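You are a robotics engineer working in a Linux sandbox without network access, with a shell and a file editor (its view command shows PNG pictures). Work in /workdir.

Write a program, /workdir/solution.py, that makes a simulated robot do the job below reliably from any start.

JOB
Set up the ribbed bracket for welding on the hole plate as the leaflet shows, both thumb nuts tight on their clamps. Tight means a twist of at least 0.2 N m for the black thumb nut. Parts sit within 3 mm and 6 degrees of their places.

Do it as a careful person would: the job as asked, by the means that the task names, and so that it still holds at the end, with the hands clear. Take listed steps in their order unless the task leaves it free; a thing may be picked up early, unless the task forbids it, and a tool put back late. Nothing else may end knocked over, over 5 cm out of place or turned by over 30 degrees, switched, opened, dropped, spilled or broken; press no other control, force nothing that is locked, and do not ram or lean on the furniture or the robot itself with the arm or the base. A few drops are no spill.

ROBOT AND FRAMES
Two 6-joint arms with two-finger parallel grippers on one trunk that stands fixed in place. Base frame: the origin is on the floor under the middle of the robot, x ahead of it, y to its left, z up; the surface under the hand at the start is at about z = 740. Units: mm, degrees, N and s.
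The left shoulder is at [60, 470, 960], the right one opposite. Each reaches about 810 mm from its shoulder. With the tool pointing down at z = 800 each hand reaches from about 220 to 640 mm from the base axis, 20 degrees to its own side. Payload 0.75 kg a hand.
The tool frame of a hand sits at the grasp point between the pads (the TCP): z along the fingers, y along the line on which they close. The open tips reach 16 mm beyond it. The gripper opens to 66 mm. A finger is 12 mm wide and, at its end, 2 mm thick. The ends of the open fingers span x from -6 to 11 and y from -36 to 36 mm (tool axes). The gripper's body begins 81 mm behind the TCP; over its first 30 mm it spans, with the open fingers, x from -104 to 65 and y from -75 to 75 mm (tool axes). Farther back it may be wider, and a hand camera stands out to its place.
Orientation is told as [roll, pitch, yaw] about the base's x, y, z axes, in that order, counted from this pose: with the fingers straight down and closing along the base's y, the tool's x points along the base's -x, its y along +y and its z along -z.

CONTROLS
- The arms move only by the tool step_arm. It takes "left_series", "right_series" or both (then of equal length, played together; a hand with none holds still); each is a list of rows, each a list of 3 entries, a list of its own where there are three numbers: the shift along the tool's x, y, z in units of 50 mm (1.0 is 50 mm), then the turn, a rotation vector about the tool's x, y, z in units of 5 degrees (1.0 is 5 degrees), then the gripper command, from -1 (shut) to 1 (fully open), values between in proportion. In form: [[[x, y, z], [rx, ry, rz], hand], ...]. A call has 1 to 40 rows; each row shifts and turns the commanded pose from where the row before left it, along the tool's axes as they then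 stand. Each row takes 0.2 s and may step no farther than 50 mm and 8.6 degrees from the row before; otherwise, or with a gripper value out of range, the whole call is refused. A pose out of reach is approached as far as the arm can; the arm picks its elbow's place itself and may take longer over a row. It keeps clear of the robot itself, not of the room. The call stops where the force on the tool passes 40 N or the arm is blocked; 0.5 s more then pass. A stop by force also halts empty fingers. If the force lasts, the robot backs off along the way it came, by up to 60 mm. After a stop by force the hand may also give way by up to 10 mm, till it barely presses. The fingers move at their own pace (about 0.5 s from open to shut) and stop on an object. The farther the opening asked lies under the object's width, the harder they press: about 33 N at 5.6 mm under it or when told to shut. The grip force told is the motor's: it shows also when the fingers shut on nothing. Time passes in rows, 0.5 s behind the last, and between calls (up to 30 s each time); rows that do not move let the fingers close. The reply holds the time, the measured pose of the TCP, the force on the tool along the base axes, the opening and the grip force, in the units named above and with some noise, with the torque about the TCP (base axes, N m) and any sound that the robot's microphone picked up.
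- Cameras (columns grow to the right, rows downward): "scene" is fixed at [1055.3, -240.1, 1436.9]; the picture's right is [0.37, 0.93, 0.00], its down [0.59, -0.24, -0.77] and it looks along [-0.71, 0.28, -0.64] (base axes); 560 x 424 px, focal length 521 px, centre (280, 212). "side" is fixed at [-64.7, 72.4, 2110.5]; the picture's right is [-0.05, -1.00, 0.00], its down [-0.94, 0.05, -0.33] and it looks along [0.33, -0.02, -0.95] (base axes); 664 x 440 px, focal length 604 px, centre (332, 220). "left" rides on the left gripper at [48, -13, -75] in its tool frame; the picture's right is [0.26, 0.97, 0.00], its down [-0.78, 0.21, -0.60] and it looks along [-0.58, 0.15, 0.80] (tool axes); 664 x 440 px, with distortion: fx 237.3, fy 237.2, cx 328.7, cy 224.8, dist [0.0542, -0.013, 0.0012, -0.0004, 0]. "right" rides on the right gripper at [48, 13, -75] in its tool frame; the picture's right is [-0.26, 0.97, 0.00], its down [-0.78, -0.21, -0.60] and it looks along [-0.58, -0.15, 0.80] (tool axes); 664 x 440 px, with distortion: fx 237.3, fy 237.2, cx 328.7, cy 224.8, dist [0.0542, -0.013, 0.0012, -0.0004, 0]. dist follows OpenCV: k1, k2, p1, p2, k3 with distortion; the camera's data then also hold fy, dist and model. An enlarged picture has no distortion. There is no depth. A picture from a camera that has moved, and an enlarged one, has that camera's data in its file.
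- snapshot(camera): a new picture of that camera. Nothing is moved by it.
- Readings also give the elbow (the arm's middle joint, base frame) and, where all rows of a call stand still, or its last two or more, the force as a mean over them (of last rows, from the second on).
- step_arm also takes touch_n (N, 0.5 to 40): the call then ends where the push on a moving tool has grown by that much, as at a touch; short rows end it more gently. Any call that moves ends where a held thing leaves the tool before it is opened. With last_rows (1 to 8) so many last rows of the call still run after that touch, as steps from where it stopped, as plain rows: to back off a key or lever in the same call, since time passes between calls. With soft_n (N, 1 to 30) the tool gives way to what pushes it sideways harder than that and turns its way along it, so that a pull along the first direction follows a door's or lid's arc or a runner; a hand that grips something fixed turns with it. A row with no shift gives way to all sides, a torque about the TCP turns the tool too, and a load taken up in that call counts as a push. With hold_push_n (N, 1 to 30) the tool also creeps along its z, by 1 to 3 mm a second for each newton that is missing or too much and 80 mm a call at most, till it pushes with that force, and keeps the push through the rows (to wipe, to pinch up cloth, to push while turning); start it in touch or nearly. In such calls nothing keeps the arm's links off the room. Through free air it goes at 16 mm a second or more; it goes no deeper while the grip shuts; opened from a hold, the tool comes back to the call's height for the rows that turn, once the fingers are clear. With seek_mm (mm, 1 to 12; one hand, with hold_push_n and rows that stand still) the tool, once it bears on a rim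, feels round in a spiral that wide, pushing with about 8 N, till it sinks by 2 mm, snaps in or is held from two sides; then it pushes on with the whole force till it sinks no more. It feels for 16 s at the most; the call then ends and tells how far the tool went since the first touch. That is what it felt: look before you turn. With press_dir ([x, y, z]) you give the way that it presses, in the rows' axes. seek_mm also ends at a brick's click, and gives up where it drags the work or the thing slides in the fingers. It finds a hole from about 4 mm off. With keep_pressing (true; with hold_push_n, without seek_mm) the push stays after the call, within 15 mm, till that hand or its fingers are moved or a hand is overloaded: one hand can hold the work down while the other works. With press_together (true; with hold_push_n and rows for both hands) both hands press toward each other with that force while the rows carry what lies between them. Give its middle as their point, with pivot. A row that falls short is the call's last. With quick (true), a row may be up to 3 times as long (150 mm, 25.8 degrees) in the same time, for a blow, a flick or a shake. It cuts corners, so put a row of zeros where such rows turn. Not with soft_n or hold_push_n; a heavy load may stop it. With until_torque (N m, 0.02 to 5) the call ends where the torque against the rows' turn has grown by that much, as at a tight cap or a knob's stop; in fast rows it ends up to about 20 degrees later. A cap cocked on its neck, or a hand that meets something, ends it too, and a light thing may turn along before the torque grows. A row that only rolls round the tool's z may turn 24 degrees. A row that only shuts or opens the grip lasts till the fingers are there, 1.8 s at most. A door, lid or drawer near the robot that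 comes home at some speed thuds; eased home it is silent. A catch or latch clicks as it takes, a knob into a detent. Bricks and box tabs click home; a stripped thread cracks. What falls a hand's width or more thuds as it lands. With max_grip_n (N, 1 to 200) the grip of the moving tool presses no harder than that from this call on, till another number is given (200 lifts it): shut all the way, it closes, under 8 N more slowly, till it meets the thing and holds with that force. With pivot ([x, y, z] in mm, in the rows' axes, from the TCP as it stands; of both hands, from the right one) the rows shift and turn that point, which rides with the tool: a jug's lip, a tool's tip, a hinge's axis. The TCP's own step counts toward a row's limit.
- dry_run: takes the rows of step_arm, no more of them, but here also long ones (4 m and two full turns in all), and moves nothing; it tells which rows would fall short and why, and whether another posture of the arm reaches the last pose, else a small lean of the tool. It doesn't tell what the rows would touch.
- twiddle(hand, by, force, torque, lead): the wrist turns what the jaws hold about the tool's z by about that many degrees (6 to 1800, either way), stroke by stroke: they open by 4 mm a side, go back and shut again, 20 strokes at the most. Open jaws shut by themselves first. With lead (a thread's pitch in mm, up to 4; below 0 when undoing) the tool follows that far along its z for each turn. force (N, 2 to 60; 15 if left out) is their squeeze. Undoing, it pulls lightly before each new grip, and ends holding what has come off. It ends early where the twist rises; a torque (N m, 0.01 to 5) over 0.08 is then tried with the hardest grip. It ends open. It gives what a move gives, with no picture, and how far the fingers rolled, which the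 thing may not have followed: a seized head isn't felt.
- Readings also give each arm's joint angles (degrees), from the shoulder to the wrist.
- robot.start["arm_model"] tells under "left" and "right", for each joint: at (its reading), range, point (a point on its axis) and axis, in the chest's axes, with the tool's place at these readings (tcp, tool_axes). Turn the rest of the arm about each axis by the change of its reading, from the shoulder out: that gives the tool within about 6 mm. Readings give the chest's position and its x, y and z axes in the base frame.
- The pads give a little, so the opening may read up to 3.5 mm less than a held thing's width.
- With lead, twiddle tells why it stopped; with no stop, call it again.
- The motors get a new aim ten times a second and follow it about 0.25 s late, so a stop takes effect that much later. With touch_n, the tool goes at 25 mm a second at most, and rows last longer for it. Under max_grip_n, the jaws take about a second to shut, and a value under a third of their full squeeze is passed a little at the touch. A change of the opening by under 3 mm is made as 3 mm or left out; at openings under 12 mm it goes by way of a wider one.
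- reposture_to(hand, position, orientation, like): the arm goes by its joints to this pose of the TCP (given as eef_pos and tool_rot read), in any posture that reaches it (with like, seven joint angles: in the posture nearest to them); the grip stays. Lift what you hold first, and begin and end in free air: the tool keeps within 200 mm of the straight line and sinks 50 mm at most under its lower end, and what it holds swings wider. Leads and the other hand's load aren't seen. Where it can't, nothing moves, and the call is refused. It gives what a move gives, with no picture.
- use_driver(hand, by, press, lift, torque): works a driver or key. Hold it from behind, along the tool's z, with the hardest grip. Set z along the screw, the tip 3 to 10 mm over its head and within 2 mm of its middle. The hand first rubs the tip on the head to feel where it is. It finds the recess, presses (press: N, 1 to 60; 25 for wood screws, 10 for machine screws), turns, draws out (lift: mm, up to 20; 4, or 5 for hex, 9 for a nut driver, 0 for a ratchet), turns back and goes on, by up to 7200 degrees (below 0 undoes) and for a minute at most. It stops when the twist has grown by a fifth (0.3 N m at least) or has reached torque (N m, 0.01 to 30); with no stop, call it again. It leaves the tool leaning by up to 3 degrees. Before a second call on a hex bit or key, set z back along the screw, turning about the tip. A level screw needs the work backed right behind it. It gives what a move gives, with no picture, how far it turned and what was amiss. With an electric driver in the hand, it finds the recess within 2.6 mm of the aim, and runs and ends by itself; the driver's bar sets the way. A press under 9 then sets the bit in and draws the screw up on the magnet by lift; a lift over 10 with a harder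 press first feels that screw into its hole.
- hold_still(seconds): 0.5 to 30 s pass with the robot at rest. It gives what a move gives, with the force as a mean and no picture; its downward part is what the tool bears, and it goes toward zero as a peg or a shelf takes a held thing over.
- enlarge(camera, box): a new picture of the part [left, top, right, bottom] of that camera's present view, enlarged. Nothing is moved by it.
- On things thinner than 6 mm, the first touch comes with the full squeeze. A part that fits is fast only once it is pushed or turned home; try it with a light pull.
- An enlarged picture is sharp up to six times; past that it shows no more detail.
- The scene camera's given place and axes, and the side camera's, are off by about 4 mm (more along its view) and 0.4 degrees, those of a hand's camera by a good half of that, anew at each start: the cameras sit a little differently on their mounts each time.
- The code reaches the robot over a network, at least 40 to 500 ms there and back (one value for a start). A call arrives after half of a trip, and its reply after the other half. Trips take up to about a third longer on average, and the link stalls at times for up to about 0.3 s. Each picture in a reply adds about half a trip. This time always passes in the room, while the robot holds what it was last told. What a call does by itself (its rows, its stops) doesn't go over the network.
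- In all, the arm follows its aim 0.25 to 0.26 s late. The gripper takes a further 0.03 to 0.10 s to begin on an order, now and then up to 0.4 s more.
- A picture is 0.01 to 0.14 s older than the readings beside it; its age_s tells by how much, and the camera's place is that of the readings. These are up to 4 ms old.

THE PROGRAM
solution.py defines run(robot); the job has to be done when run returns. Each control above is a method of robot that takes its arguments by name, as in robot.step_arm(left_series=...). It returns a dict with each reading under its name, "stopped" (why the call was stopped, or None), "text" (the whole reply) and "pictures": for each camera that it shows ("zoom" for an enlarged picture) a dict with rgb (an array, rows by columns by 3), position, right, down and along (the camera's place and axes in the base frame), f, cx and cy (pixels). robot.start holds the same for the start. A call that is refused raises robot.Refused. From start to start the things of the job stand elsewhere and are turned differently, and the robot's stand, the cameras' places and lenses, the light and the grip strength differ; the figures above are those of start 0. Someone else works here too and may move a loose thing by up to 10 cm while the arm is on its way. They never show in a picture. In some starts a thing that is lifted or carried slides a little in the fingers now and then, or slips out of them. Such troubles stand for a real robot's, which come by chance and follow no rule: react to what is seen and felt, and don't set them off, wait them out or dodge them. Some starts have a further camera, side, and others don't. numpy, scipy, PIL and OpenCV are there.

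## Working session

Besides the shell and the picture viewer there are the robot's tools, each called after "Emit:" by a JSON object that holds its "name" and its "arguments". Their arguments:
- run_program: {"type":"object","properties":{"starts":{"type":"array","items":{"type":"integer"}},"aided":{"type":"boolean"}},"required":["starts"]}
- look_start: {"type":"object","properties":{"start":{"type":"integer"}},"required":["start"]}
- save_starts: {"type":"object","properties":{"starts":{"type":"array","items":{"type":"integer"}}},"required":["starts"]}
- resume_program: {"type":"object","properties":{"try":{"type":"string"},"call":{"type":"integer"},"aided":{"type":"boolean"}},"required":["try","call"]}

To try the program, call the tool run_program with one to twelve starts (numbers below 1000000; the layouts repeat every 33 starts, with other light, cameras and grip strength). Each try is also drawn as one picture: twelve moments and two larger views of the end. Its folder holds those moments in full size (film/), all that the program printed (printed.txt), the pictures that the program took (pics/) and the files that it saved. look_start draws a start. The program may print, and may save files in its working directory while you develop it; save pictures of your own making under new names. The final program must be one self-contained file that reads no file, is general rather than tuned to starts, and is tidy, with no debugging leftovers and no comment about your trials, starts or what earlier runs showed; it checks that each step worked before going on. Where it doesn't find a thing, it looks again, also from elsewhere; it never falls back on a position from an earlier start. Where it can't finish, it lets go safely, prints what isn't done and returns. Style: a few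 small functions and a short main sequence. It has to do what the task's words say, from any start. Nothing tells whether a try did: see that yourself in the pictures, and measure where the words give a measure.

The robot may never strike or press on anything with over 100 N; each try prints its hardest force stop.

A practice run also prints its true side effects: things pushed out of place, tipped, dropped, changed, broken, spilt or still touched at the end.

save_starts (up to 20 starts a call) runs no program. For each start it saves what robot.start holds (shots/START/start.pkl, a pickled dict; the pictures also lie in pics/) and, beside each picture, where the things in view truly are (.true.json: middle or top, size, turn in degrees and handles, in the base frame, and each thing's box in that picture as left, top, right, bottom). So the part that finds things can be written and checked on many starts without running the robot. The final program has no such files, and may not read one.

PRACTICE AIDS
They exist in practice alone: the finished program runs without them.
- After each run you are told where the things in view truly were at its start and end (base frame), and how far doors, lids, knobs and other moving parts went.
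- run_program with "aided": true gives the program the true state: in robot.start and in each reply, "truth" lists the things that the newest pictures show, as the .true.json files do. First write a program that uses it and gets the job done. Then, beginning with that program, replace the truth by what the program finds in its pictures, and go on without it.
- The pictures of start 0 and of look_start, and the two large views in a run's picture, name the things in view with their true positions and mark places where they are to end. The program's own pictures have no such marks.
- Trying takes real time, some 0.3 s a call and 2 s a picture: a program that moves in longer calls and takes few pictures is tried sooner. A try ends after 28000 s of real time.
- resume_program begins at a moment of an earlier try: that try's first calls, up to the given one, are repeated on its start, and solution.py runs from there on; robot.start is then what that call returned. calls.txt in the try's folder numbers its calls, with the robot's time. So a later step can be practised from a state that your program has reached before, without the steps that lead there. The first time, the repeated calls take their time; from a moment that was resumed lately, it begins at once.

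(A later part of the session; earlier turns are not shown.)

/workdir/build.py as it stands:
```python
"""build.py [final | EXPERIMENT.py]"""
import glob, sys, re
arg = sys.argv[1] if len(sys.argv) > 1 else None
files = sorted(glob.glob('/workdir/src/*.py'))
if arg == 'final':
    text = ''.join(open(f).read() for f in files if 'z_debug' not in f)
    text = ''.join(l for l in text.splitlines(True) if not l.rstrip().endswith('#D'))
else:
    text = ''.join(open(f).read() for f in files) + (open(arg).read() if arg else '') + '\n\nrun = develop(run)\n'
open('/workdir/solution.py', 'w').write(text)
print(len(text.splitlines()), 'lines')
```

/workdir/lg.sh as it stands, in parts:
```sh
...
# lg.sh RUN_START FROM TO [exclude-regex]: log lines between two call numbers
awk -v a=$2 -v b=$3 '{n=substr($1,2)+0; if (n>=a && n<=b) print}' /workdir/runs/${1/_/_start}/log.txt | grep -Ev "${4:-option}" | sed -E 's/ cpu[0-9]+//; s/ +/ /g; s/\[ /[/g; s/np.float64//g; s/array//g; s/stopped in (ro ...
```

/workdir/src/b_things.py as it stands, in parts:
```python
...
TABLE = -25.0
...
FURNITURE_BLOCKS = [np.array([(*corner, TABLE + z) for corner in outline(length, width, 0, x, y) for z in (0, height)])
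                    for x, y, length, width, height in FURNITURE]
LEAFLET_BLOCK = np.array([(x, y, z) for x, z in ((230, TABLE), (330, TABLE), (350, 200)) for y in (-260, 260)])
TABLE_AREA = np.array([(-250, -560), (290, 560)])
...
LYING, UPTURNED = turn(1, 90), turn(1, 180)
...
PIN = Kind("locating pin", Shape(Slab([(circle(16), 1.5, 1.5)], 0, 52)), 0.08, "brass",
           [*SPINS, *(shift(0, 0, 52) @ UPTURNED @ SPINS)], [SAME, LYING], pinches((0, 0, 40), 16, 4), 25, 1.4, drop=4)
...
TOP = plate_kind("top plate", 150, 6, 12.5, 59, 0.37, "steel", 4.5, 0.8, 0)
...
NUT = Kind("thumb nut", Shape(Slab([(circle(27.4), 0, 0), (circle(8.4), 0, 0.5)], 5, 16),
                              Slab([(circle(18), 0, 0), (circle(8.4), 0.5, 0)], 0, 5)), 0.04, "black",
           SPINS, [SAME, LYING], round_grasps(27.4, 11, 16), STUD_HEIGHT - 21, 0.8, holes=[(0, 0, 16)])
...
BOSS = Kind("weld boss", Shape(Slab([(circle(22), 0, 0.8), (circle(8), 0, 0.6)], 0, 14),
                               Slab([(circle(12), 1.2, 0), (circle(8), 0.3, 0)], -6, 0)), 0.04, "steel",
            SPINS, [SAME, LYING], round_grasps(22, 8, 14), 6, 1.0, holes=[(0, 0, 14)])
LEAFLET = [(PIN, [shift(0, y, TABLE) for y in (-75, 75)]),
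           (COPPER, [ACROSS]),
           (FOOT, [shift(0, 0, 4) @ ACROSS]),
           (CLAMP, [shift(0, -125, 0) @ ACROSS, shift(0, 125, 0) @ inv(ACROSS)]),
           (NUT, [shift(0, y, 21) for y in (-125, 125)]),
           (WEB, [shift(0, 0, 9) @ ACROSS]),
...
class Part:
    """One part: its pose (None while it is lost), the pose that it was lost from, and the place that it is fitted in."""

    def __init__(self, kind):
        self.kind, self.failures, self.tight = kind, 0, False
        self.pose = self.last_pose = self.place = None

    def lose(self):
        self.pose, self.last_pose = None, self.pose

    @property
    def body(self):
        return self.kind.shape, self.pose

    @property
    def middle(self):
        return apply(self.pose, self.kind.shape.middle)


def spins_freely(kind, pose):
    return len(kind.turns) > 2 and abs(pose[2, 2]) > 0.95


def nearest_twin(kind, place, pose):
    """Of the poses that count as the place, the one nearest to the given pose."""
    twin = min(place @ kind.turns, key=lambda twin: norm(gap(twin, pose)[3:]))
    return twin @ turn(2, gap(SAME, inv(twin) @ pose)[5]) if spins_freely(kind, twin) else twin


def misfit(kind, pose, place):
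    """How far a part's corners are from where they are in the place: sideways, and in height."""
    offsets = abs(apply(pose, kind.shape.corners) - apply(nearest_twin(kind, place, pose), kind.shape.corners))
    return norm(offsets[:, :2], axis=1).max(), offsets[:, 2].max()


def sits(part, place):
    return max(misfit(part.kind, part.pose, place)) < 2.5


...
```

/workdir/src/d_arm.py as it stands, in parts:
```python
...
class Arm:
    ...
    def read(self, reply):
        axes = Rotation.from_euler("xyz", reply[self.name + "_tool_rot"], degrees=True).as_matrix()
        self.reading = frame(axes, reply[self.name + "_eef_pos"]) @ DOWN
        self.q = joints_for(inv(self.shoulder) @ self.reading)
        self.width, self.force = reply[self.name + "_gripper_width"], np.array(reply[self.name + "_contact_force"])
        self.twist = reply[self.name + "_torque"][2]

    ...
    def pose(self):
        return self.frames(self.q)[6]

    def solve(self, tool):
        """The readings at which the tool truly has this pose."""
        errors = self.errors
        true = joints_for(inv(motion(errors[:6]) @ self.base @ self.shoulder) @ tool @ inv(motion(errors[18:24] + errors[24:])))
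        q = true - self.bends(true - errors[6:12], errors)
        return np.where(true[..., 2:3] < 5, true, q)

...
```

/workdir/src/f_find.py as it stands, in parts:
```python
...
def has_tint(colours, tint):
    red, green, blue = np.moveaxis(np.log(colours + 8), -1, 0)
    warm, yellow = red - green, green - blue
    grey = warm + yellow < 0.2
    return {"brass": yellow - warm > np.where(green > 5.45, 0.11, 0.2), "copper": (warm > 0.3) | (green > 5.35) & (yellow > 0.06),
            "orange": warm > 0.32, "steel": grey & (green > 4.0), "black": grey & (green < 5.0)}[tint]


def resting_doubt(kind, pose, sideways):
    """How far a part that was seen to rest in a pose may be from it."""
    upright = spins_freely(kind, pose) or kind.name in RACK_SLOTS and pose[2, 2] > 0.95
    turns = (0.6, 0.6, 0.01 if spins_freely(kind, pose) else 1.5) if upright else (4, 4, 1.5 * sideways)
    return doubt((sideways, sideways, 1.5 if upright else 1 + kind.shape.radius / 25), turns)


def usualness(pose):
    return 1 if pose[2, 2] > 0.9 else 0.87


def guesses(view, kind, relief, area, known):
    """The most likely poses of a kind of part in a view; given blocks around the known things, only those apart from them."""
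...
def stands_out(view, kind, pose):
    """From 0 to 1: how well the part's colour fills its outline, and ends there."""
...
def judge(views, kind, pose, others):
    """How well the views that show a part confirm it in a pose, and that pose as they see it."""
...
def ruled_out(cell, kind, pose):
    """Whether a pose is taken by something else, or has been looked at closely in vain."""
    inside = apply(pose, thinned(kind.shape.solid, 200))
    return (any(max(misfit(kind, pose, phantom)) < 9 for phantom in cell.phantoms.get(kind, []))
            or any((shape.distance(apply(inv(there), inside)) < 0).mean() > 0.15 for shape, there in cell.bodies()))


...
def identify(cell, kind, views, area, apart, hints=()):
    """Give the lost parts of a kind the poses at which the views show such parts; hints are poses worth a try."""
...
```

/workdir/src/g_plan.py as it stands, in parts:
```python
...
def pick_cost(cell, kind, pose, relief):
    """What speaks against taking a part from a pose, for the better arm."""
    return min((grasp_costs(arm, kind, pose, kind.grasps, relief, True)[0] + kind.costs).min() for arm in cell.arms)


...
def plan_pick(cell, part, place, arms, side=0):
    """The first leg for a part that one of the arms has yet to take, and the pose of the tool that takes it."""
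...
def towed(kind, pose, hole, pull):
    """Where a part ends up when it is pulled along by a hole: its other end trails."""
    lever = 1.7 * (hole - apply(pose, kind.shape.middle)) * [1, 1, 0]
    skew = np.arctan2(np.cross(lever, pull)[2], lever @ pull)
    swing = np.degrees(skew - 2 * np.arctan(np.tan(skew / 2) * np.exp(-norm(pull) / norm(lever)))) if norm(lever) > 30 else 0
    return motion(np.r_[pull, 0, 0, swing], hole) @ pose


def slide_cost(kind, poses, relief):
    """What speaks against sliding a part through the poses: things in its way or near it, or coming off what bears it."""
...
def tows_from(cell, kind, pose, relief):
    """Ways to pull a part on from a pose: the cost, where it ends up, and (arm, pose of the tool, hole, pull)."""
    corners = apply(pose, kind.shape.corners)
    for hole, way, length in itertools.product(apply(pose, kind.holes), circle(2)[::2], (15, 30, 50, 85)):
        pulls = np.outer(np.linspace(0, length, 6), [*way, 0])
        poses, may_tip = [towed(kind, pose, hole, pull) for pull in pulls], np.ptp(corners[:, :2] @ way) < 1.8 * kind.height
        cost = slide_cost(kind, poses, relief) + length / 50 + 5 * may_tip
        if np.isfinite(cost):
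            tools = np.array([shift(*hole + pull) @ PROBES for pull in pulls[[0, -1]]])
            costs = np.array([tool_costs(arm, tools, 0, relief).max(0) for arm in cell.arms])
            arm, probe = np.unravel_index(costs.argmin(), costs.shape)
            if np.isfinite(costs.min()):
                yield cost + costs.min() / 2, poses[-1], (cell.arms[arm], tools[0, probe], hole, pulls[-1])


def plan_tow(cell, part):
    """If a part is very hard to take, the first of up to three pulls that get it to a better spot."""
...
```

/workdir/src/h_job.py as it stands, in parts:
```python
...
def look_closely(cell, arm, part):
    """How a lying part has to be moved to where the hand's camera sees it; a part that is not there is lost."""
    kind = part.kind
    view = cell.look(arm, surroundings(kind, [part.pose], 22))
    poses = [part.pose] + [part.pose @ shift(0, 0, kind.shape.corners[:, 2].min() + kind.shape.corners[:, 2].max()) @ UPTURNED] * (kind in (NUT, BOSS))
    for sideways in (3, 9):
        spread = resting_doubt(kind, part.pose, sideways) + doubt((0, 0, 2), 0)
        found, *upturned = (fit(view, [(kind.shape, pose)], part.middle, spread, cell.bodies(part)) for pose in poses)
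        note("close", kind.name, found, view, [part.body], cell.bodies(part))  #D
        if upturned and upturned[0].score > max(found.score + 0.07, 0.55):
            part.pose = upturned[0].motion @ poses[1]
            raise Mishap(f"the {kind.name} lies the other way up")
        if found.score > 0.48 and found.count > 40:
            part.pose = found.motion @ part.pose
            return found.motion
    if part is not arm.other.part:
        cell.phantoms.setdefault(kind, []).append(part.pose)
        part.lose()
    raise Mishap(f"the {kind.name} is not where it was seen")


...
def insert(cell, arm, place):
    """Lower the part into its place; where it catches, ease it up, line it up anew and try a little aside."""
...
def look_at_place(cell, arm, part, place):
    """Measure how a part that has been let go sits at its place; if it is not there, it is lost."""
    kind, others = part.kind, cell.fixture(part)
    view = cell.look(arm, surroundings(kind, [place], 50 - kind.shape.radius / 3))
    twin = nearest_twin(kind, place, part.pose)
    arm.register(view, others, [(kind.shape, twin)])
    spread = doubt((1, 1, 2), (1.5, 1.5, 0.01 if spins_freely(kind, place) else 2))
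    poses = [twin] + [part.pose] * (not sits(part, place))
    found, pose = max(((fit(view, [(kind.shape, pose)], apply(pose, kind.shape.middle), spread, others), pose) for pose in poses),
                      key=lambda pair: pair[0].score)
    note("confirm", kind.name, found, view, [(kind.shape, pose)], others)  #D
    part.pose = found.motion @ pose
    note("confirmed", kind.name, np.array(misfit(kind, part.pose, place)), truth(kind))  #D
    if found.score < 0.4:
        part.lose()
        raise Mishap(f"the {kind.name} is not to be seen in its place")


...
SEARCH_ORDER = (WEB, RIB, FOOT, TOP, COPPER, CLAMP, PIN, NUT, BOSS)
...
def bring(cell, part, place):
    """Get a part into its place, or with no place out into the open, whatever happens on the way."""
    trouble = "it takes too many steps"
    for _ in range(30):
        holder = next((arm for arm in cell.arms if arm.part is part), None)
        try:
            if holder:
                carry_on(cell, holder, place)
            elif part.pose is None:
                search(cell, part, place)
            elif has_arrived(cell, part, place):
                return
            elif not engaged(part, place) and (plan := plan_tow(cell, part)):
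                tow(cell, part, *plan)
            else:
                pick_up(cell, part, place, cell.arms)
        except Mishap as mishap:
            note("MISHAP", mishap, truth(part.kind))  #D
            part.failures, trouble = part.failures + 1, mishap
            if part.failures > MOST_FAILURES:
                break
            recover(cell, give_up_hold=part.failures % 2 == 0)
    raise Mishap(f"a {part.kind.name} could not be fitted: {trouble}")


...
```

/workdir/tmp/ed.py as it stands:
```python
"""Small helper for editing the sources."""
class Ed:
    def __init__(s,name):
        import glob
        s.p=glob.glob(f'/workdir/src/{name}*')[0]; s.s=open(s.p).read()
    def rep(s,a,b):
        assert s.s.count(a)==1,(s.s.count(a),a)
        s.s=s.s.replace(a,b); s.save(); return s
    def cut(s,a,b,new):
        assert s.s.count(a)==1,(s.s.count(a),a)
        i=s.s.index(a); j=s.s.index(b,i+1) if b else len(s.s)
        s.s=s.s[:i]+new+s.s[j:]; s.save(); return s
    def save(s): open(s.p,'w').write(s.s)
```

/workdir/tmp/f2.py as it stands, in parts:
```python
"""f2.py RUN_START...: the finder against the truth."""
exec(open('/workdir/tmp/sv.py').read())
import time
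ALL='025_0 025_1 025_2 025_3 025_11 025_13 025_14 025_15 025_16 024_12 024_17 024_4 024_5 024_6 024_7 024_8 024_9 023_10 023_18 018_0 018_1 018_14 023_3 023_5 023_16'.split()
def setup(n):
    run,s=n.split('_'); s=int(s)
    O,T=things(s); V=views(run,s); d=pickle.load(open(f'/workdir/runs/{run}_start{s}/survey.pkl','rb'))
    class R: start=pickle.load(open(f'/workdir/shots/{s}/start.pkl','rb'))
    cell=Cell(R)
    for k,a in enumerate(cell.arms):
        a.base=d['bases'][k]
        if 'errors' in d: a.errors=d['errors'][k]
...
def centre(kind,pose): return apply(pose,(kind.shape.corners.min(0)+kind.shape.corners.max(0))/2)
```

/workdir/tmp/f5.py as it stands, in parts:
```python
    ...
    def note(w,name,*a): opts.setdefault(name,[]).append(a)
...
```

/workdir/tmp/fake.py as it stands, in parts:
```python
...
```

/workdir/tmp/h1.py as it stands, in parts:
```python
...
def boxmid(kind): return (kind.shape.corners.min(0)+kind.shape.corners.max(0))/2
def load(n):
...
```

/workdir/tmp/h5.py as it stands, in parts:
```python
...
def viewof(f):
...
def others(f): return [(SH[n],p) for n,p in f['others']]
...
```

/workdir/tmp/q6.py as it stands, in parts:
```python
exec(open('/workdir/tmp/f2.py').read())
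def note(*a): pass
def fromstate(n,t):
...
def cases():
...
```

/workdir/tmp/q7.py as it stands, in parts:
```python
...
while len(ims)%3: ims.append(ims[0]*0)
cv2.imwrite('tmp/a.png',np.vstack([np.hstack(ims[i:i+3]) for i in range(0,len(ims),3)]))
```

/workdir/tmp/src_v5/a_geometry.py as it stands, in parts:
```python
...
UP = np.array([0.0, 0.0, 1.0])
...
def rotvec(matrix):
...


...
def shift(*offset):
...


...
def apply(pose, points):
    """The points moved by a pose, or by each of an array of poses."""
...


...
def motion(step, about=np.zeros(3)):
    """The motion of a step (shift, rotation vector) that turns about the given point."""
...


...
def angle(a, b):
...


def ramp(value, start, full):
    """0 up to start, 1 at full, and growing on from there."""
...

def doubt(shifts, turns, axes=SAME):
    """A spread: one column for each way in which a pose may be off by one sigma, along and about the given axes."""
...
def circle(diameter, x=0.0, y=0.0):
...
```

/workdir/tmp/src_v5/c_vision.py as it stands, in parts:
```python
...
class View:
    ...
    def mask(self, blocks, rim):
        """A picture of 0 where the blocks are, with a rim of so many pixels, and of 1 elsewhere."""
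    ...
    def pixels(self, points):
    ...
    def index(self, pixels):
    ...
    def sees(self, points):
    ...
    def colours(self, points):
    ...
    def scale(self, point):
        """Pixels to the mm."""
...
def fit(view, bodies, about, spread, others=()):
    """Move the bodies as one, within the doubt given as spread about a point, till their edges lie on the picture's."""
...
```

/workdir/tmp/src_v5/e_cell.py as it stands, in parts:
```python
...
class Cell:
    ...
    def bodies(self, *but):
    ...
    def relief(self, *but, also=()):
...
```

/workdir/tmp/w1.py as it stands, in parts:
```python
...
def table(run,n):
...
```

```bash
cd /workdir; export OMP_NUM_THREADS=1; cat > tmp/q8.py <<'E'
exec(open('/workdir/tmp/q6.py').read().split("if __name__")[0])
def cases2():
    yield from cases()
    c=fromstate('025_1',156); p=max([p for p in c.parts if p.kind is NUT],key=lambda p:p.middle[0]); p.pose=shift(98,92,-25); yield '1 nut',c,p
for name,cell,part in cases2():
    kind=part.kind; relief=cell.relief(part)
    part.pose=shift(0,0,max(TABLE-apply(part.pose,kind.shape.corners)[:,2].min(),0))@part.pose
    print(name,part.middle,'pick',pick_cost(cell,kind,part.pose,cell.relief()))
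    T=list(tows_from(cell,kind,part.pose,relief))
    R=sorted((round(c+pick_cost(cell,kind,e,relief),1),round(c,1),t[2].round().tolist(),t[3].round().tolist(),round(angle(t[1][:3,2],-UP))) for c,e,t in T)
    print(R[:6]); t=time.process_time(); p=plan_tow(cell,part); print(' plan',p and (p[2],p[3]),time.process_time()-t)
E
python3 tmp/q8.py | sed 's/np.float64//g'
```

```text
1 top [ 183.25 -314.04  -21.6 ] pick inf
[((13.9), (3.0), [165.0, -258.0, -18.0], [-0.0, -85.0, 0.0], 30), ((14.7), (3.1), [165.0, -258.0, -18.0], [-15.0, -48.0, 0.0], 30), ((16.2), (7.3), [202.0, -370.0, -19.0], [26.0, 81.0, 0.0], 40), ((18.3), (5.9), [202.0, -370.0, -19.0], [0.0, 85.0, 0.0], 40), ((21.3), (5.4), [202.0, -370.0, -19.0], [48.0, 15.0, 0.0], 50), ((inf), (1.2), [202.0, -370.0, -19.0], [-15.0, 0.0, 0.0], 40)]
 plan (array([ 164.55, -258.09,  -18.35]), array([ 26.27, -80.84,   0.  ])) 91.97967134400001
11 clamp [ 126.31 -101.71  -14.5 ] pick inf
[((9.6), (2.5), [123.0, -99.0, -6.0], [-9.0, -29.0, 0.0], 50), ((10.2), (3.1), [123.0, -99.0, -6.0], [-0.0, -50.0, 0.0], 50), ((10.3), (2.2), [123.0, -99.0, -6.0], [-5.0, -14.0, 0.0], 50), ((10.4), (2.5), [123.0, -99.0, -6.0], [-0.0, -30.0, 0.0], 50), ((10.9), (2.2), [123.0, -99.0, -6.0], [-0.0, -15.0, 0.0], 50), ((11.6), (2.2), [123.0, -99.0, -6.0], [-12.0, 9.0, 0.0], 50)]
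 plan (array([123.24, -98.88,  -6.14]), array([ -9.27, -28.53,   0.  ])) 9.681219976999998
14 top [ 122.85 -239.19  -14.01] pick inf
[((9.5), (2.1), [123.0, -298.0, -5.0], [-50.0, 0.0, 0.0], 40), ((12.7), (2.9), [123.0, -298.0, -5.0], [-48.0, -15.0, 0.0], 40), ((12.7), (3.1), [123.0, -298.0, -5.0], [-81.0, 26.0, 0.0], 40), ((13.7), (2.3), [123.0, -298.0, -5.0], [-48.0, 15.0, 0.0], 40), ((16.3), (2.9), [123.0, -298.0, -5.0], [-40.0, 29.0, 0.0], 40), ((16.9), (5.4), [123.0, -298.0, -5.0], [-69.0, 50.0, 0.0], 40)]
 plan (array([ 123.24, -297.56,   -4.9 ]), array([-28.53,  -9.27,   0.  ])) 27.73980241199999
2 top [ 128.58 -308.55  -12.04] pick inf
[((1.8), (1.2), [130.0, -368.0, -9.0], [-50.0, 0.0, 0.0], 20), ((2.2), (0.8), [130.0, -368.0, -9.0], [-30.0, 0.0, 0.0], 20), ((2.2), (1.2), [130.0, -368.0, -9.0], [-48.0, 15.0, 0.0], 20), ((2.3), (0.8), [130.0, -368.0, -9.0], [-29.0, -9.0, 0.0], 20), ((2.3), (0.8), [130.0, -368.0, -9.0], [-29.0, 9.0, 0.0], 20), ((2.4), (1.2), [130.0, -368.0, -9.0], [-48.0, -15.0, 0.0], 20)]
 plan (array([ 129.68, -367.54,   -9.06]), array([-50.,   0.,   0.])) 3.340917549000011
1 nut [ 98.    92.   -16.16] pick 12.014566205447986
[((11.3), (9.0), [98.0, 92.0, -9.0], [26.0, -81.0, 0.0], 50), ((12.0), (8.3), [98.0, 92.0, -9.0], [15.0, -48.0, 0.0], 50), ((12.6), (9.0), [98.0, 92.0, -9.0], [-0.0, -85.0, 0.0], 50), ((13.3), (8.0), [98.0, 92.0, -9.0], [18.0, -24.0, 0.0], 40), ((13.3), (8.4), [98.0, 92.0, -9.0], [29.0, -40.0, 0.0], 50), ((14.3), (8.0), [98.0, 92.0, -9.0], [24.0, -18.0, 0.0], 50)]
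 plan None 0.47696569999999383
```

```bash
cd /workdir; export OMP_NUM_THREADS=1; cat > tmp/q9.py <<'E'
exec(open('/workdir/tmp/q6.py').read().split("if __name__")[0])
which=sys.argv[1]
for name,cell,part in cases():
  if name.startswith(which+' '):
    kind=part.kind
    part.pose=shift(0,0,max(TABLE-apply(part.pose,kind.shape.corners)[:,2].min(),0))@part.pose
    for k in range(6):
        t=time.process_time(); p=plan_tow(cell,part)
        print(name,part.middle.round(),'yaw',rotvec(part.pose[:3,:3])[2].round(),'pick',round(pick_cost(cell,kind,part.pose,cell.relief()),1),'plan',p and (p[2].round(),p[3].round(),round(angle(p[1][:3,2],-UP))),round(time.process_time()-t),flush=True)
        if not p: break
        part.pose=towed(kind,part.pose,p[2],p[3])
    leg,tool=plan_pick(cell,part,dict(LEAFLET)[kind][0],cell.arms); print(leg.cost,leg.then,leg.arm.solve(tool),angle(tool[:3,2],-UP),leg.grasp.cost)
E
(python3 tmp/q9.py 1 > tmp/o1.txt &  python3 tmp/q9.py 14; python3 tmp/q9.py 11; wait; cat tmp/o1.txt) | sed 's/np.float64//g'
```

```text
14 top [ 123. -239.  -14.] yaw 90.0 pick inf plan (array([ 123., -298.,   -5.]), array([-30.,   0.,   0.]), 40) 24
14 top [ 110. -242.  -14.] yaw 73.0 pick inf plan (array([  93., -298.,   -5.]), array([-50.,   0.,   0.]), 30) 2
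14 top [  82. -254.  -14.] yaw 48.0 pick 2.5 plan None 0
16.723430820727984 hand over [ 18.23 -19.17  46.14  31.16  36.18 136.37] 34.04870617324796 1.3611111111111114
11 clamp [ 126. -102.  -15.] yaw -43.0 pick inf plan (array([123., -99.,  -6.]), array([ -9., -29.,   0.]), 50) 10
11 clamp [ 117. -130.  -15.] yaw -43.0 pick 7.1 plan None 0
17.30490680873362 set down [ 22.62 -13.97  42.36  61.42  31.54 -63.2 ] 50.92187814009962 3
1 top [ 183. -314.  -22.] yaw 108.0 pick inf plan (array([ 165., -258.,  -18.]), array([ 26., -81.,   0.]), 30) 93
1 top [ 210. -395.  -22.] yaw 109.0 pick inf plan (array([ 191., -339.,  -18.]), array([-50., -69.,   0.]), 40) 43
1 top [ 194. -432.  -22.] yaw 155.0 pick 6.4 plan None 0
7.419634412280143 fit [ -5.69 -16.97  42.09 -16.84  32.92  30.28] 34.761259053616556 3.0
```

```bash
cd /workdir; export OMP_NUM_THREADS=1; cat > tmp/q10.py <<'E'
exec(open('/workdir/tmp/h5.py').read().split("if __name__=='__main__':\n  R")[0])
for n in sys.argv[1:]:
    for f in load(n):
        if f['what']!='confirm' or f['kind'] is NUT: continue
        k=f['kind']; V=viewof(f); place=min(dict(LEAFLET)[k],key=lambda p:max(misfit(k,f['prior'],p))); twin=nearest_twin(k,place,f['prior'])
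        if max(misfit(k,f['prior'],place))>.1: continue
        fr=0.01 if spins_freely(k,place) else 1
        a,b=(fit(V,[(k.shape,twin)],apply(twin,k.shape.middle),sp,others(f)) for sp in (doubt((0.6,0.6,1.5),(0.4,0.4,fr)),doubt((1,1,2),(1.5,1.5,2*fr))))
        ma,mb=(max(misfit(k,x.motion@twin,place)) for x in(a,b))
        if max(ma,mb)>1.6 or a.score<.5 or b.score>a.score+.05: print(n,f['n'],k.name,'tight %.2f %.1f wide %.2f %.1f'%(a.score,ma,b.score,mb),'true',None if f['tc'] is None else (f['tc']-apply(twin,boxmid(k))).round(1),f['tt'])
E
python3 tmp/q10.py 025_1 025_14 025_0 025_2 > tmp/o1.txt & python3 tmp/q10.py 025_3 025_13 025_15 025_16; wait; cat tmp/o1.txt
```

```text
025_3 26 locating pin tight 0.84 1.5 wide 0.85 1.8 true [0. 0. 0.] 0
025_3 90 strap clamp tight 0.72 1.6 wide 0.74 1.9 true [-0.  -1.5  0.5] 0
025_1 27 locating pin tight 0.85 1.6 wide 0.84 1.8 true [0. 0. 0.] 0
025_1 71 strap clamp tight 0.73 1.4 wide 0.77 1.7 true [-0.   1.5  0.5] 0
025_1 126 rib tight 0.74 0.5 wide 0.75 3.4 true [0. 0. 0.] 0
025_1 159 rib tight 0.64 1.1 wide 0.72 3.8 true [1. 1. 0.] 1
025_0 70 strap clamp tight 0.75 1.1 wide 0.77 1.6 true [-0.   0.5  0.5] 0
025_2 76 strap clamp tight 0.84 1.5 wide 0.85 1.7 true [-0.   1.5  0.5] 0
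```

```bash
cd /workdir; export OMP_NUM_THREADS=1; cat > tmp/e8.py <<'E'
import sys; sys.path.insert(0,'/workdir/tmp')
from ed import Ed
h=Ed('h')
h.cut('''    spread = doubt((1, 1, 2), (1.5, 1.5, 0.01 if spins_freely(kind, place) else 2))''','''    note("confirm", kind.name''','''    yaw = 0.01 if spins_freely(kind, place) else 1
    snug, loose = doubt((0.6, 0.6, 1.5), (0.4, 0.4, yaw)), doubt((1, 1, 2), (1.5, 1.5, 2 * yaw))
    options = [(twin, snug), (twin, loose)] + [(part.pose, loose)] * (not sits(part, place))
    fits = [(fit(view, [(kind.shape, pose)], apply(pose, kind.shape.middle), spread, others), pose) for pose, spread in options]
    found, pose = max(fits, key=lambda pair: pair[0].score + 0.12 * (pair[0].spread is snug and kind is not NUT))
''')
h.cut('''    poses = [part.pose] + [part.pose @ shift(0, 0, kind.shape.corners''','''    for sideways in (3, 9):''','''    heights = kind.shape.corners[:, 2]
    poses = [part.pose] + [part.pose @ shift(0, 0, heights.min() + heights.max()) @ UPTURNED] * (kind in (NUT, BOSS))
''')
h.rep('''        holder = next((arm for arm in cell.arms if arm.part is part), None)
        try:
''','''        holder = next((arm for arm in cell.arms if arm.part is part), None)
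        part.ground()
        try:
''')
b=Ed('b')
b.rep('''    @property
    def body(self):''','''    def ground(self):
        """Raise a pose that was measured as reaching into the table."""
        if self.pose is not None and self.pose[2, 2] < 2:
            self.pose = shift(0, 0, max(TABLE - apply(self.pose, self.kind.shape.corners)[:, 2].min(), 0)) @ self.pose

    @property
    def body(self):''')
b.rep(" and self.pose[2, 2] < 2:",":")
g=Ed('g')
g.rep('''        cost = slide_cost(kind, poses, relief) + length / 50 + 5 * may_tip
''','''        pushes = ramp((apply(pose, kind.shape.middle) - hole) @ pulls[-1], 0, 2000)
        cost = slide_cost(kind, poses, relief) + length / 50 + 5 * may_tip + pushes
''')
E
python3 tmp/e8.py; python3 tmp/q9.py 1 > tmp/o1.txt & python3 build.py; python3 tmp/fake.py; python3 tmp/f5.py 025_11 025_1 024_4; wait; cat tmp/o1.txt
```

```text
2198 lines
undefined set()
unused {'LOG'} {'__init__', '__getattr__'}
025_11 29s web .39/.00 rib .48/.00 foot .66/.54 top .62/.57 copp .75/.29 clam* .73/.37 pin .77/.14 nut .68/.41 boss .46/.34
025_1 31s web .39/.00 rib .37/.00 foot .72/.46 top .68/.41 copp .68/.14 clam .60/.19 pin .66/.00 nut .64/.42 boss* BAD[(.54, 1.52, 1.0), 'LOST']/.24
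024_4 27s web .38/.00 rib .43/.00 foot .71/.43 top .72/.37 copp .75/.23 clam .65/.25 pin .66/.16 nut* BAD[(.73, 1.44, 1.0), (.39, 359.35, -.16)]/.40 boss .54/.37
1 top [ 183. -314.  -22.] yaw 108.0 pick inf plan (array([ 202., -370.,  -19.]), array([-15., -48.,   0.]), 40) 93
1 top [ 182. -359.  -22.] yaw 95.0 pick inf plan (array([ 186., -418.,  -19.]), array([-40., -29.,   0.]), 30) 92
1 top [ 163. -390.  -22.] yaw 74.0 pick inf plan (array([ 146., -447.,  -19.]), array([-81., -26.,   0.]), 30) 63
1 top [ 108. -433.  -22.] yaw 44.0 pick 5.4 plan None 0
5.901589448003432 fit [-16.47 -22.86  49.71  24.46  53.8  106.32] 20.24026750329142 3.0
```

```bash
cd /workdir; export OMP_NUM_THREADS=1; cat > tmp/q11.py <<'E'
exec(open('/workdir/tmp/f2.py').read())
def note(*a): pass
n=sys.argv[1]
cell,V,T=setup(n); c,yaw=[(c,y) for k,c,y,t in T if k is BOSS and t==90][0]; print(c,yaw)
for kind in SEARCH_ORDER[:-1]: identify(cell,kind,V,TABLE_AREA,True)
relief=cell.relief(); known=[*FURNITURE_BLOCKS, LEAFLET_BLOCK, *(apply(pose, shape.corners) for shape, pose in cell.bodies())]
ims=[]
for i,v in enumerate(V):
    if v.sees(c[None])[0]:
        G=guesses(v,BOSS,relief,TABLE_AREA,known)
        print(i,'scale %.2f'%v.scale(c),'masked',v.mask(known,3)[v.index(v.pixels(c[None]))],'tint',has_tint(v.colours(c+np.c_[circle(12)[::5],np.zeros(8)]),'steel').sum(),[(round(s,2),round(norm(centre(BOSS,p)-c)),round(p[2,2])) for s,p,_ in G])
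        px=v.pixels(c[None])[0].astype(int); im=cv2.getRectSubPix(v.rgb[:,:,::-1].copy(),(100,100),tuple(map(float,px))); ims.append(cv2.resize(im,None,fx=4,fy=4,interpolation=cv2.INTER_CUBIC))
cv2.imwrite('tmp/a.png',np.hstack(ims))
E
python3 tmp/q11.py 025_1 | sed 's/np.float64//g'
```

```text
[-69. 356. -14.] 86.0
1 scale 1.19 masked [1] tint 7 [((0.5), 91, 1), ((0.2), 5, 1), ((0.17), 210, 1), ((0.12), 181, 1), ((0.3), 95, 0), ((0.27), 90, 0), ((0.26), 8, 0), ((0.25), 181, 0)]
2 scale 1.21 masked [1] tint 7 [((0.57), 89, 1), ((0.24), 3, 1), ((0.18), 338, 1), ((0.17), 340, 1), ((0.34), 369, 0), ((0.34), 346, 0), ((0.34), 92, 0), ((0.32), 351, 0)]
3 scale 1.17 masked [1] tint 8 [((0.76), 89, 1), ((0.22), 3, 1), ((0.17), 170, 1), ((0.08), 175, 1), ((0.41), 90, 0), ((0.4), 90, 0), ((0.2), 1, 0), ((0.16), 4, 0)]
```

View /workdir/tmp/a.png

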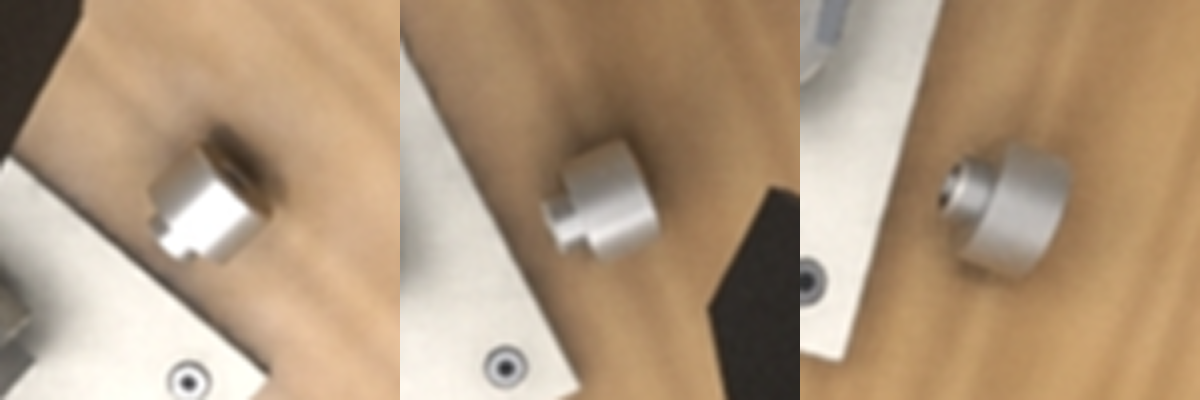

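```bash
cd /workdir; export OMP_NUM_THREADS=1; cat > tmp/e9.py <<'E'
import sys; sys.path.insert(0,'/workdir/tmp')
from ed import Ed
f=Ed('f')
s=f.s
i=s.index('def stands_out'); j=s.index('def judge')
block=s[i:j]; f.s=s[:i]+s[j:]; f.save()
block=block.replace('"""From 0 to 1: how well','"""From 0.4 to 1: how well').replace("return min(filled / 0.8, 1) * (1 - 0.6 * spilled)","return 0.4 + 0.6 * min(filled / 0.8, 1) * (1 - 0.6 * spilled)")
f.rep("def guesses(",block+"def guesses(")
f.rep("f.score * (0.4 + 0.6 * stands_out(view, kind, f.motion @ pose))","f.score * stands_out(view, kind, f.motion @ pose)")
f.rep("3 if small else 6)[:4]","3 if small else 6)[:10]")
f.rep("found += [(score * usualness(pose), pose, view) for score, pose in best]","found += [(score * usualness(pose) * stands_out(view, kind, pose) ** 2, pose, view) for score, pose in best]")
f.rep("fits.append((found.score * usualness(pose), found.motion @ pose))","fits.append((found.score * usualness(pose) * stands_out(view, kind, found.motion @ pose), found.motion @ pose))")
f.rep("[:7] if score > 0.3]","[:7] if score > 0.22]")
E
python3 tmp/e9.py; (python3 tmp/f5.py 0 > tmp/o1.txt & python3 tmp/f5.py 1 > tmp/o2.txt; wait); cat tmp/o1.txt tmp/o2.txt
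```

```text
025_0 28s web .41/.00 rib .41/.00 foot .70/.35 top .65/.35 copp .74/.29 clam .59/.28 pin .64/.18 nut .69/.37 boss* .38/.26
025_2 21s web .40/.00 rib .45/.00 foot .76/.37 top .80/.44 copp .80/.32 clam .68/.34 pin .71/.18 nut .72/.35 boss .53/.32
025_11 24s web .38/.00 rib .48/.00 foot .62/.20 top .62/.60 copp .76/.20 clam .73/.35 pin .77/.15 nut .68/.41 boss .46/.35
025_14 22s web .47/.00 rib .42/.00 foot .77/.51 top .72/.42 copp .77/.31 clam .66/.21 pin .71/.29 nut .67/.23 boss .59/.26
025_16 20s web .44/.00 rib .42/.00 foot .73/.36 top .74/.38 copp .78/.40 clam .68/.30 pin* .33/.29 nut .66/.26 boss .53/.26
024_17 20s web .41/.00 rib .42/.00 foot .73/.39 top .69/.40 copp .80/.32 clam .72/.24 pin .67/.07 nut .67/.31 boss .56/.29
024_5 19s web .40/.00 rib .43/.00 foot .72/.38 top .68/.42 copp .76/.16 clam .65/.28 pin .56/.07 nut .69/.27 boss .51/.29
024_7 21s web .37/.00 rib .40/.00 foot .70/.50 top .71/.41 copp .77/.32 clam .57/.22 pin .47/.00 nut .65/.33 boss .50/.31
024_9 21s web .39/.00 rib .41/.00 foot .70/.41 top .74/.42 copp .69/.29 clam .69/.36 pin .71/.27 nut .72/.39 boss .51/.29
023_18 21s web .40/.00 rib .41/.00 foot .73/.45 top .73/.39 copp .75/.29 clam .65/.29 pin .64/.28 nut .68/.34 boss .53/.33
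018_1 20s web .41/.00 rib .43/.00 foot .67/.37 top .71/.36 copp .78/.15 clam .68/.10 pin .63/.28 nut .72/.24 boss .42/.26
023_3 20s web .34/.00 rib .36/.00 foot .67/.28 top .57/.50 copp .62/.15 clam .69/.38 pin .60/.21 nut .59/.31 boss .49/.22
023_16 19s web .44/.00 rib .41/.00 foot .74/.31 top .71/.37 copp .73/.40 clam .72/.26 pin .54/.07 nut .65/.35 boss .53/.31
025_1 26s web .39/.00 rib .37/.00 foot .71/.46 top* BAD[(.39, 422.04, 1.0)]/.40 copp .68/.23 clam .61/.25 pin .66/.20 nut .63/.42 boss .42/.25
025_3 20s web .39/.00 rib .36/.00 foot .64/.47 top .65/.00 copp .66/.32 clam .68/.15 pin .60/.26 nut .59/.31 boss .45/.38
025_13 23s web .45/.00 rib .40/.00 foot .67/.52 top .71/.46 copp .73/.24 clam .69/.29 pin .65/.21 nut .68/.26 boss .48/.29
025_15 24s web .43/.00 rib .40/.00 foot .75/.33 top .71/.28 copp .74/.30 clam .71/.39 pin .66/.29 nut .66/.35 boss .50/.27
024_12 20s web .42/.00 rib .42/.00 foot .72/.41 top .75/.40 copp .69/.28 clam .70/.26 pin .69/.13 nut .61/.22 boss .46/.29
024_4 21s web .38/.00 rib .43/.00 foot .71/.38 top .72/.40 copp .75/.23 clam .65/.27 pin .65/.16 nut BAD[(.73, 1.45, 1.0), (.46, 336.54, -.21)]/.46 boss .55/.33
024_6 23s web .42/.00 rib .47/.00 foot .70/.14 top .70/.27 copp .75/.31 clam .73/.29 pin .72/.20 nut .66/.37 boss .56/.32
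024_8 23s web .38/.00 rib .39/.00 foot .70/.43 top .74/.43 copp .73/.23 clam .67/.27 pin .62/.36 nut .67/.38 boss .47/.24
023_10 25s web .48/.00 rib .39/.00 foot .71/.42 top .71/.46 copp .76/.28 clam .63/.23 pin .77/.27 nut .70/.32 boss .48/.34
018_0 18s web .23/.00 rib .38/.00 foot .65/.22 top .71/.43 copp .71/.27 clam .65/.10 pin .57/.25 nut .70/.27 boss .45/.20
018_14 17s web .47/.00 rib .44/.00 foot .79/.24 top .77/.35 copp .75/.41 clam .74/.31 pin .60/.21 nut .68/.31 boss .56/.19
023_5 20s web .39/.00 rib .43/.00 foot .72/.36 top .67/.47 copp .77/.24 clam .61/.24 pin .56/.00 nut .68/.30 boss .49/.31
```

```bash
cd /workdir; export OMP_NUM_THREADS=1; cat > tmp/q12.py <<'E'
exec(open('/workdir/tmp/f2.py').read())
def note(*a): pass
rows=[]
for n,kind,idx in (('025_1',TOP,0),('025_0',BOSS,0),('025_0',BOSS,1),('025_16',PIN,0),('025_16',PIN,1)):
  cell,V,T=setup(n); c,yaw=[(c,y) for k,c,y,t in T if k is kind][idx]; print(n,kind.name,c,yaw)
  for k in SEARCH_ORDER[:SEARCH_ORDER.index(kind)]: identify(cell,k,V,TABLE_AREA,True)
  relief=cell.relief(); known=[*FURNITURE_BLOCKS* (kind.tint in ("steel", "black")), LEAFLET_BLOCK, *(apply(pose, shape.corners) for shape, pose in cell.bodies())]
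  ims=[]
  for i,v in enumerate(V):
    if v.sees(c[None])[0]:
        G=sorted(guesses(v,kind,relief,TABLE_AREA,known),key=lambda g:-g[0])
        print(' ',i,'scale %.2f'%v.scale(c),'masked',v.mask(known,3)[v.index(v.pixels(c[None]))],[(round(s,2),round(norm(centre(kind,p)-c)),round(p[2,2]),round(stands_out(v,kind,p),2)) for s,p,_ in G[:6]])
        px=v.pixels(c[None])[0].astype(int); w=240 if kind is TOP else 100; im=cv2.getRectSubPix(v.rgb[:,:,::-1].copy(),(w,w),tuple(map(float,px))); ims.append(cv2.resize(im,(250,250),interpolation=cv2.INTER_CUBIC))
  rows.append(np.hstack((ims+[ims[0]*0]*5)[:5]))
cv2.imwrite('tmp/a.png',np.vstack(rows))
E
python3 tmp/q12.py | sed 's/np.float64//g; s/[()]\([0-9.]*\))/\1/g'
```

```text
025_1 top plate [ 184. -313.  -22.] -72.0
  9 scale 1.06 masked [1] [(0.51, 10, 1, 1.0), (0.5, 10, 1, 1.0), (0.27, 32, 1, 0.84), (0.26, 63, 1, 0.8), (0.14, 228, 1, 0.81), (0.14, 228, 1, 0.84)]
  10 scale 1.22 masked [1] [(0.59, 6, 1, 0.99), (0.56, 6, 1, 0.99), (0.27, 26, 1, 0.88), (0.22, 33, 1, 0.85), (0.12, 204, 1, 0.72), (0.12, 250, 1, 0.78)]
  11 scale 1.03 masked [1] [(0.52, 6, 1, 1.0), (0.48, 10, 1, 1.0), (0.39, 320, 1, 0.86), (0.31, 245, 1, 0.82), (0.31, 187, 1, 0.77), (0.25, 348, 1, 0.91)]
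025_0 weld boss [-102.  277.  -15.] -36.0
  2 scale 1.36 masked [1] [(0.57, 1, 1, 0.92), (0.33, 4, 0, 0.9), (0.3, 2, 0, 0.88)]
025_0 weld boss [118. -20. -15.] 126.0
  5 scale 1.13 masked [1] [(0.32, 2, 1, 0.82), (0.32, 4, 0, 0.9), (0.27, 6, 0, 0.9), (0.15, 108, 0, 0.65), (0.14, 102, 1, 0.81), (0.13, 108, 0, 0.71)]
  11 scale 1.18 masked [1] [(0.61, 1, 1, 1.0), (0.38, 217, 0, 0.96), (0.37, 222, 0, 0.92), (0.37, 219, 0, 0.94), (0.3, 209, 0, 0.83), (0.26, 220, 0, 0.93)]
025_16 locating pin [ 83. 466.   1.] -116.0
  3 scale 1.29 masked [1] [(0.66, 4, 1, 1.0), (0.21, 18, 0, 0.88), (0.17, 18, 0, 0.82)]
  4 scale 1.18 masked [1] [(0.61, 3, 1, 1.0), (0.33, 28, 0, 1.0), (0.3, 22, 0, 0.97)]
025_16 locating pin [135. 321.   1.] 173.0
  2 scale 1.13 masked [1] [(0.59, 1, 1, 1.0), (0.26, 21, 0, 0.92), (0.23, 21, 0, 0.91), (0.02, 152, 0, 0.55), (0.01, 152, 0, 0.43)]
  4 scale 1.30 masked [1] [(0.58, 157, 1, 1.0), (0.35, 177, 0, 1.0), (0.35, 177, 0, 1.0)]
```

View /workdir/tmp/a.png

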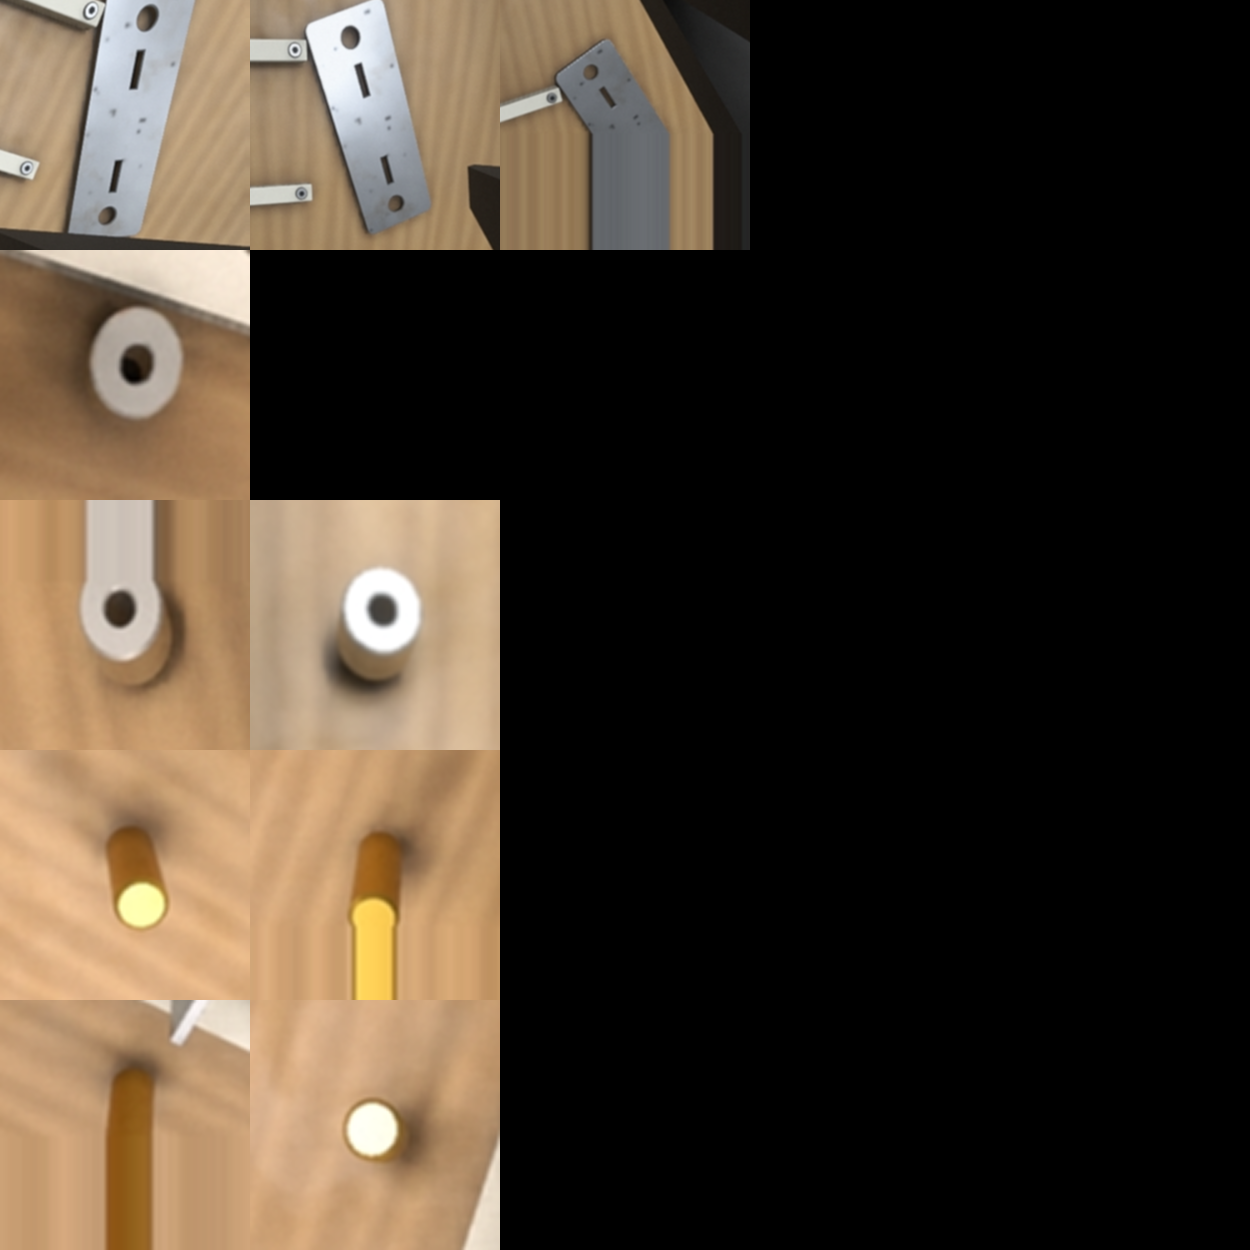

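```bash
cd /workdir; export OMP_NUM_THREADS=1; cat > tmp/q13.py <<'E'
exec(open('/workdir/tmp/f2.py').read())
def note(*a): pass
n,kind='025_1',TOP
cell,V,T=setup(n); c,yaw=[(c,y) for k,c,y,t in T if k is kind][0]; print(n,kind.name,c,yaw)
for k in SEARCH_ORDER[:SEARCH_ORDER.index(kind)]: identify(cell,k,V,TABLE_AREA,True)
relief=cell.relief(); known=[*FURNITURE_BLOCKS* (kind.tint in ("steel", "black")), LEAFLET_BLOCK, *(apply(pose, shape.corners) for shape, pose in cell.bodies())]
for rep in range(3):
  G=sorted((g for v in V for g in guesses(v,kind,relief,TABLE_AREA,known)),key=lambda g:-g[0])
  for s,p,v in G[:5]:
    f=fit(v,[(kind.shape,p)],apply(p,kind.shape.middle),resting_doubt(kind,p,3.5)); q=f.motion@p
    sc,r=judge(V,kind,q,cell.bodies())
    print(V.index(v),round(s,2),(centre(kind,p)-c).round(1),'fit %.2f'%f.score,(centre(kind,q)-c).round(1),q[:3,2],'judge %.2f'%sc,(centre(kind,r)-c).round(1),ruled_out(cell,kind,r))
  print()
E
python3 tmp/q13.py
```

```text
025_1 top plate [ 184. -313.  -22.] -72.0
2 0.61 [ 22. 431.   6.] fit 0.76 [ 22.  431.    4.5] [-0.   -0.02  1.  ] judge 0.35 [ 20.4 430.7   4.8] False
10 0.6 [-2. -1.  6.] fit 0.68 [-0.9 -1.3 -0.2] [ 0.01 -0.01  1.  ] judge 0.68 [-0.8 -1.1 -1.3] False
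2 0.57 [ 22. 431.   6.] fit 0.76 [ 21.8 430.8   4.9] [-0.01  0.02  1.  ] judge 0.35 [ 20.6 430.    4.7] False
10 0.56 [-2. -1.  6.] fit 0.68 [-0.9 -1.3 -0.2] [ 0.01 -0.01  1.  ] judge 0.68 [-0.7 -1.1 -1.3] False
2 0.53 [ 22. 419.   6.] fit 0.80 [ 24.  419.4   4.1] [0.01 0.03 1.  ] judge 0.38 [ 22.2 419.    5. ] False

2 0.62 [ 22. 431.   6.] fit 0.82 [ 22.1 430.8   4.3] [ 0.   -0.02  1.  ] judge 0.34 [ 20.2 429.8   5.4] False
10 0.59 [-2. -1.  6.] fit 0.68 [-0.9 -1.3 -0.3] [ 0.01 -0.01  1.  ] judge 0.68 [-0.8 -1.1 -1.2] False
2 0.57 [ 22. 431.   6.] fit 0.74 [ 22.  431.2   4.6] [-0.01  0.02  1.  ] judge 0.34 [ 20.8 430.8   4. ] False
10 0.56 [-2. -1.  6.] fit 0.68 [-0.9 -1.4 -0.1] [ 0.01 -0.01  1.  ] judge 0.68 [-0.7 -1.1 -1.3] False
2 0.54 [ 22. 419.   6.] fit 0.80 [ 24.  419.3   4. ] [0.01 0.03 1.  ] judge 0.39 [ 22.2 418.9   5. ] False

2 0.61 [ 22. 431.   6.] fit 0.80 [ 21.7 426.6   6.1] [ 0.01 -0.03  1.  ] judge 0.39 [ 20.5 425.    6.4] False
10 0.6 [-2. -1.  6.] fit 0.68 [-0.9 -1.3 -0.3] [ 0.01 -0.01  1.  ] judge 0.68 [-0.8 -1.1 -1.3] False
2 0.57 [ 22. 431.   6.] fit 0.72 [ 21.8 431.3   5. ] [-0.02  0.01  1.  ] judge 0.35 [ 20.6 430.2   4.8] False
10 0.55 [-2. -1.  6.] fit 0.68 [-0.9 -1.3 -0.3] [ 0.01 -0.01  1.  ] judge 0.68 [-0.7 -1.1 -1.3] False
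2 0.53 [ 22. 419.   6.] fit 0.80 [ 24.  419.2   4. ] [0.01 0.03 1.  ] judge 0.39 [ 22.2 419.    5. ] False
```

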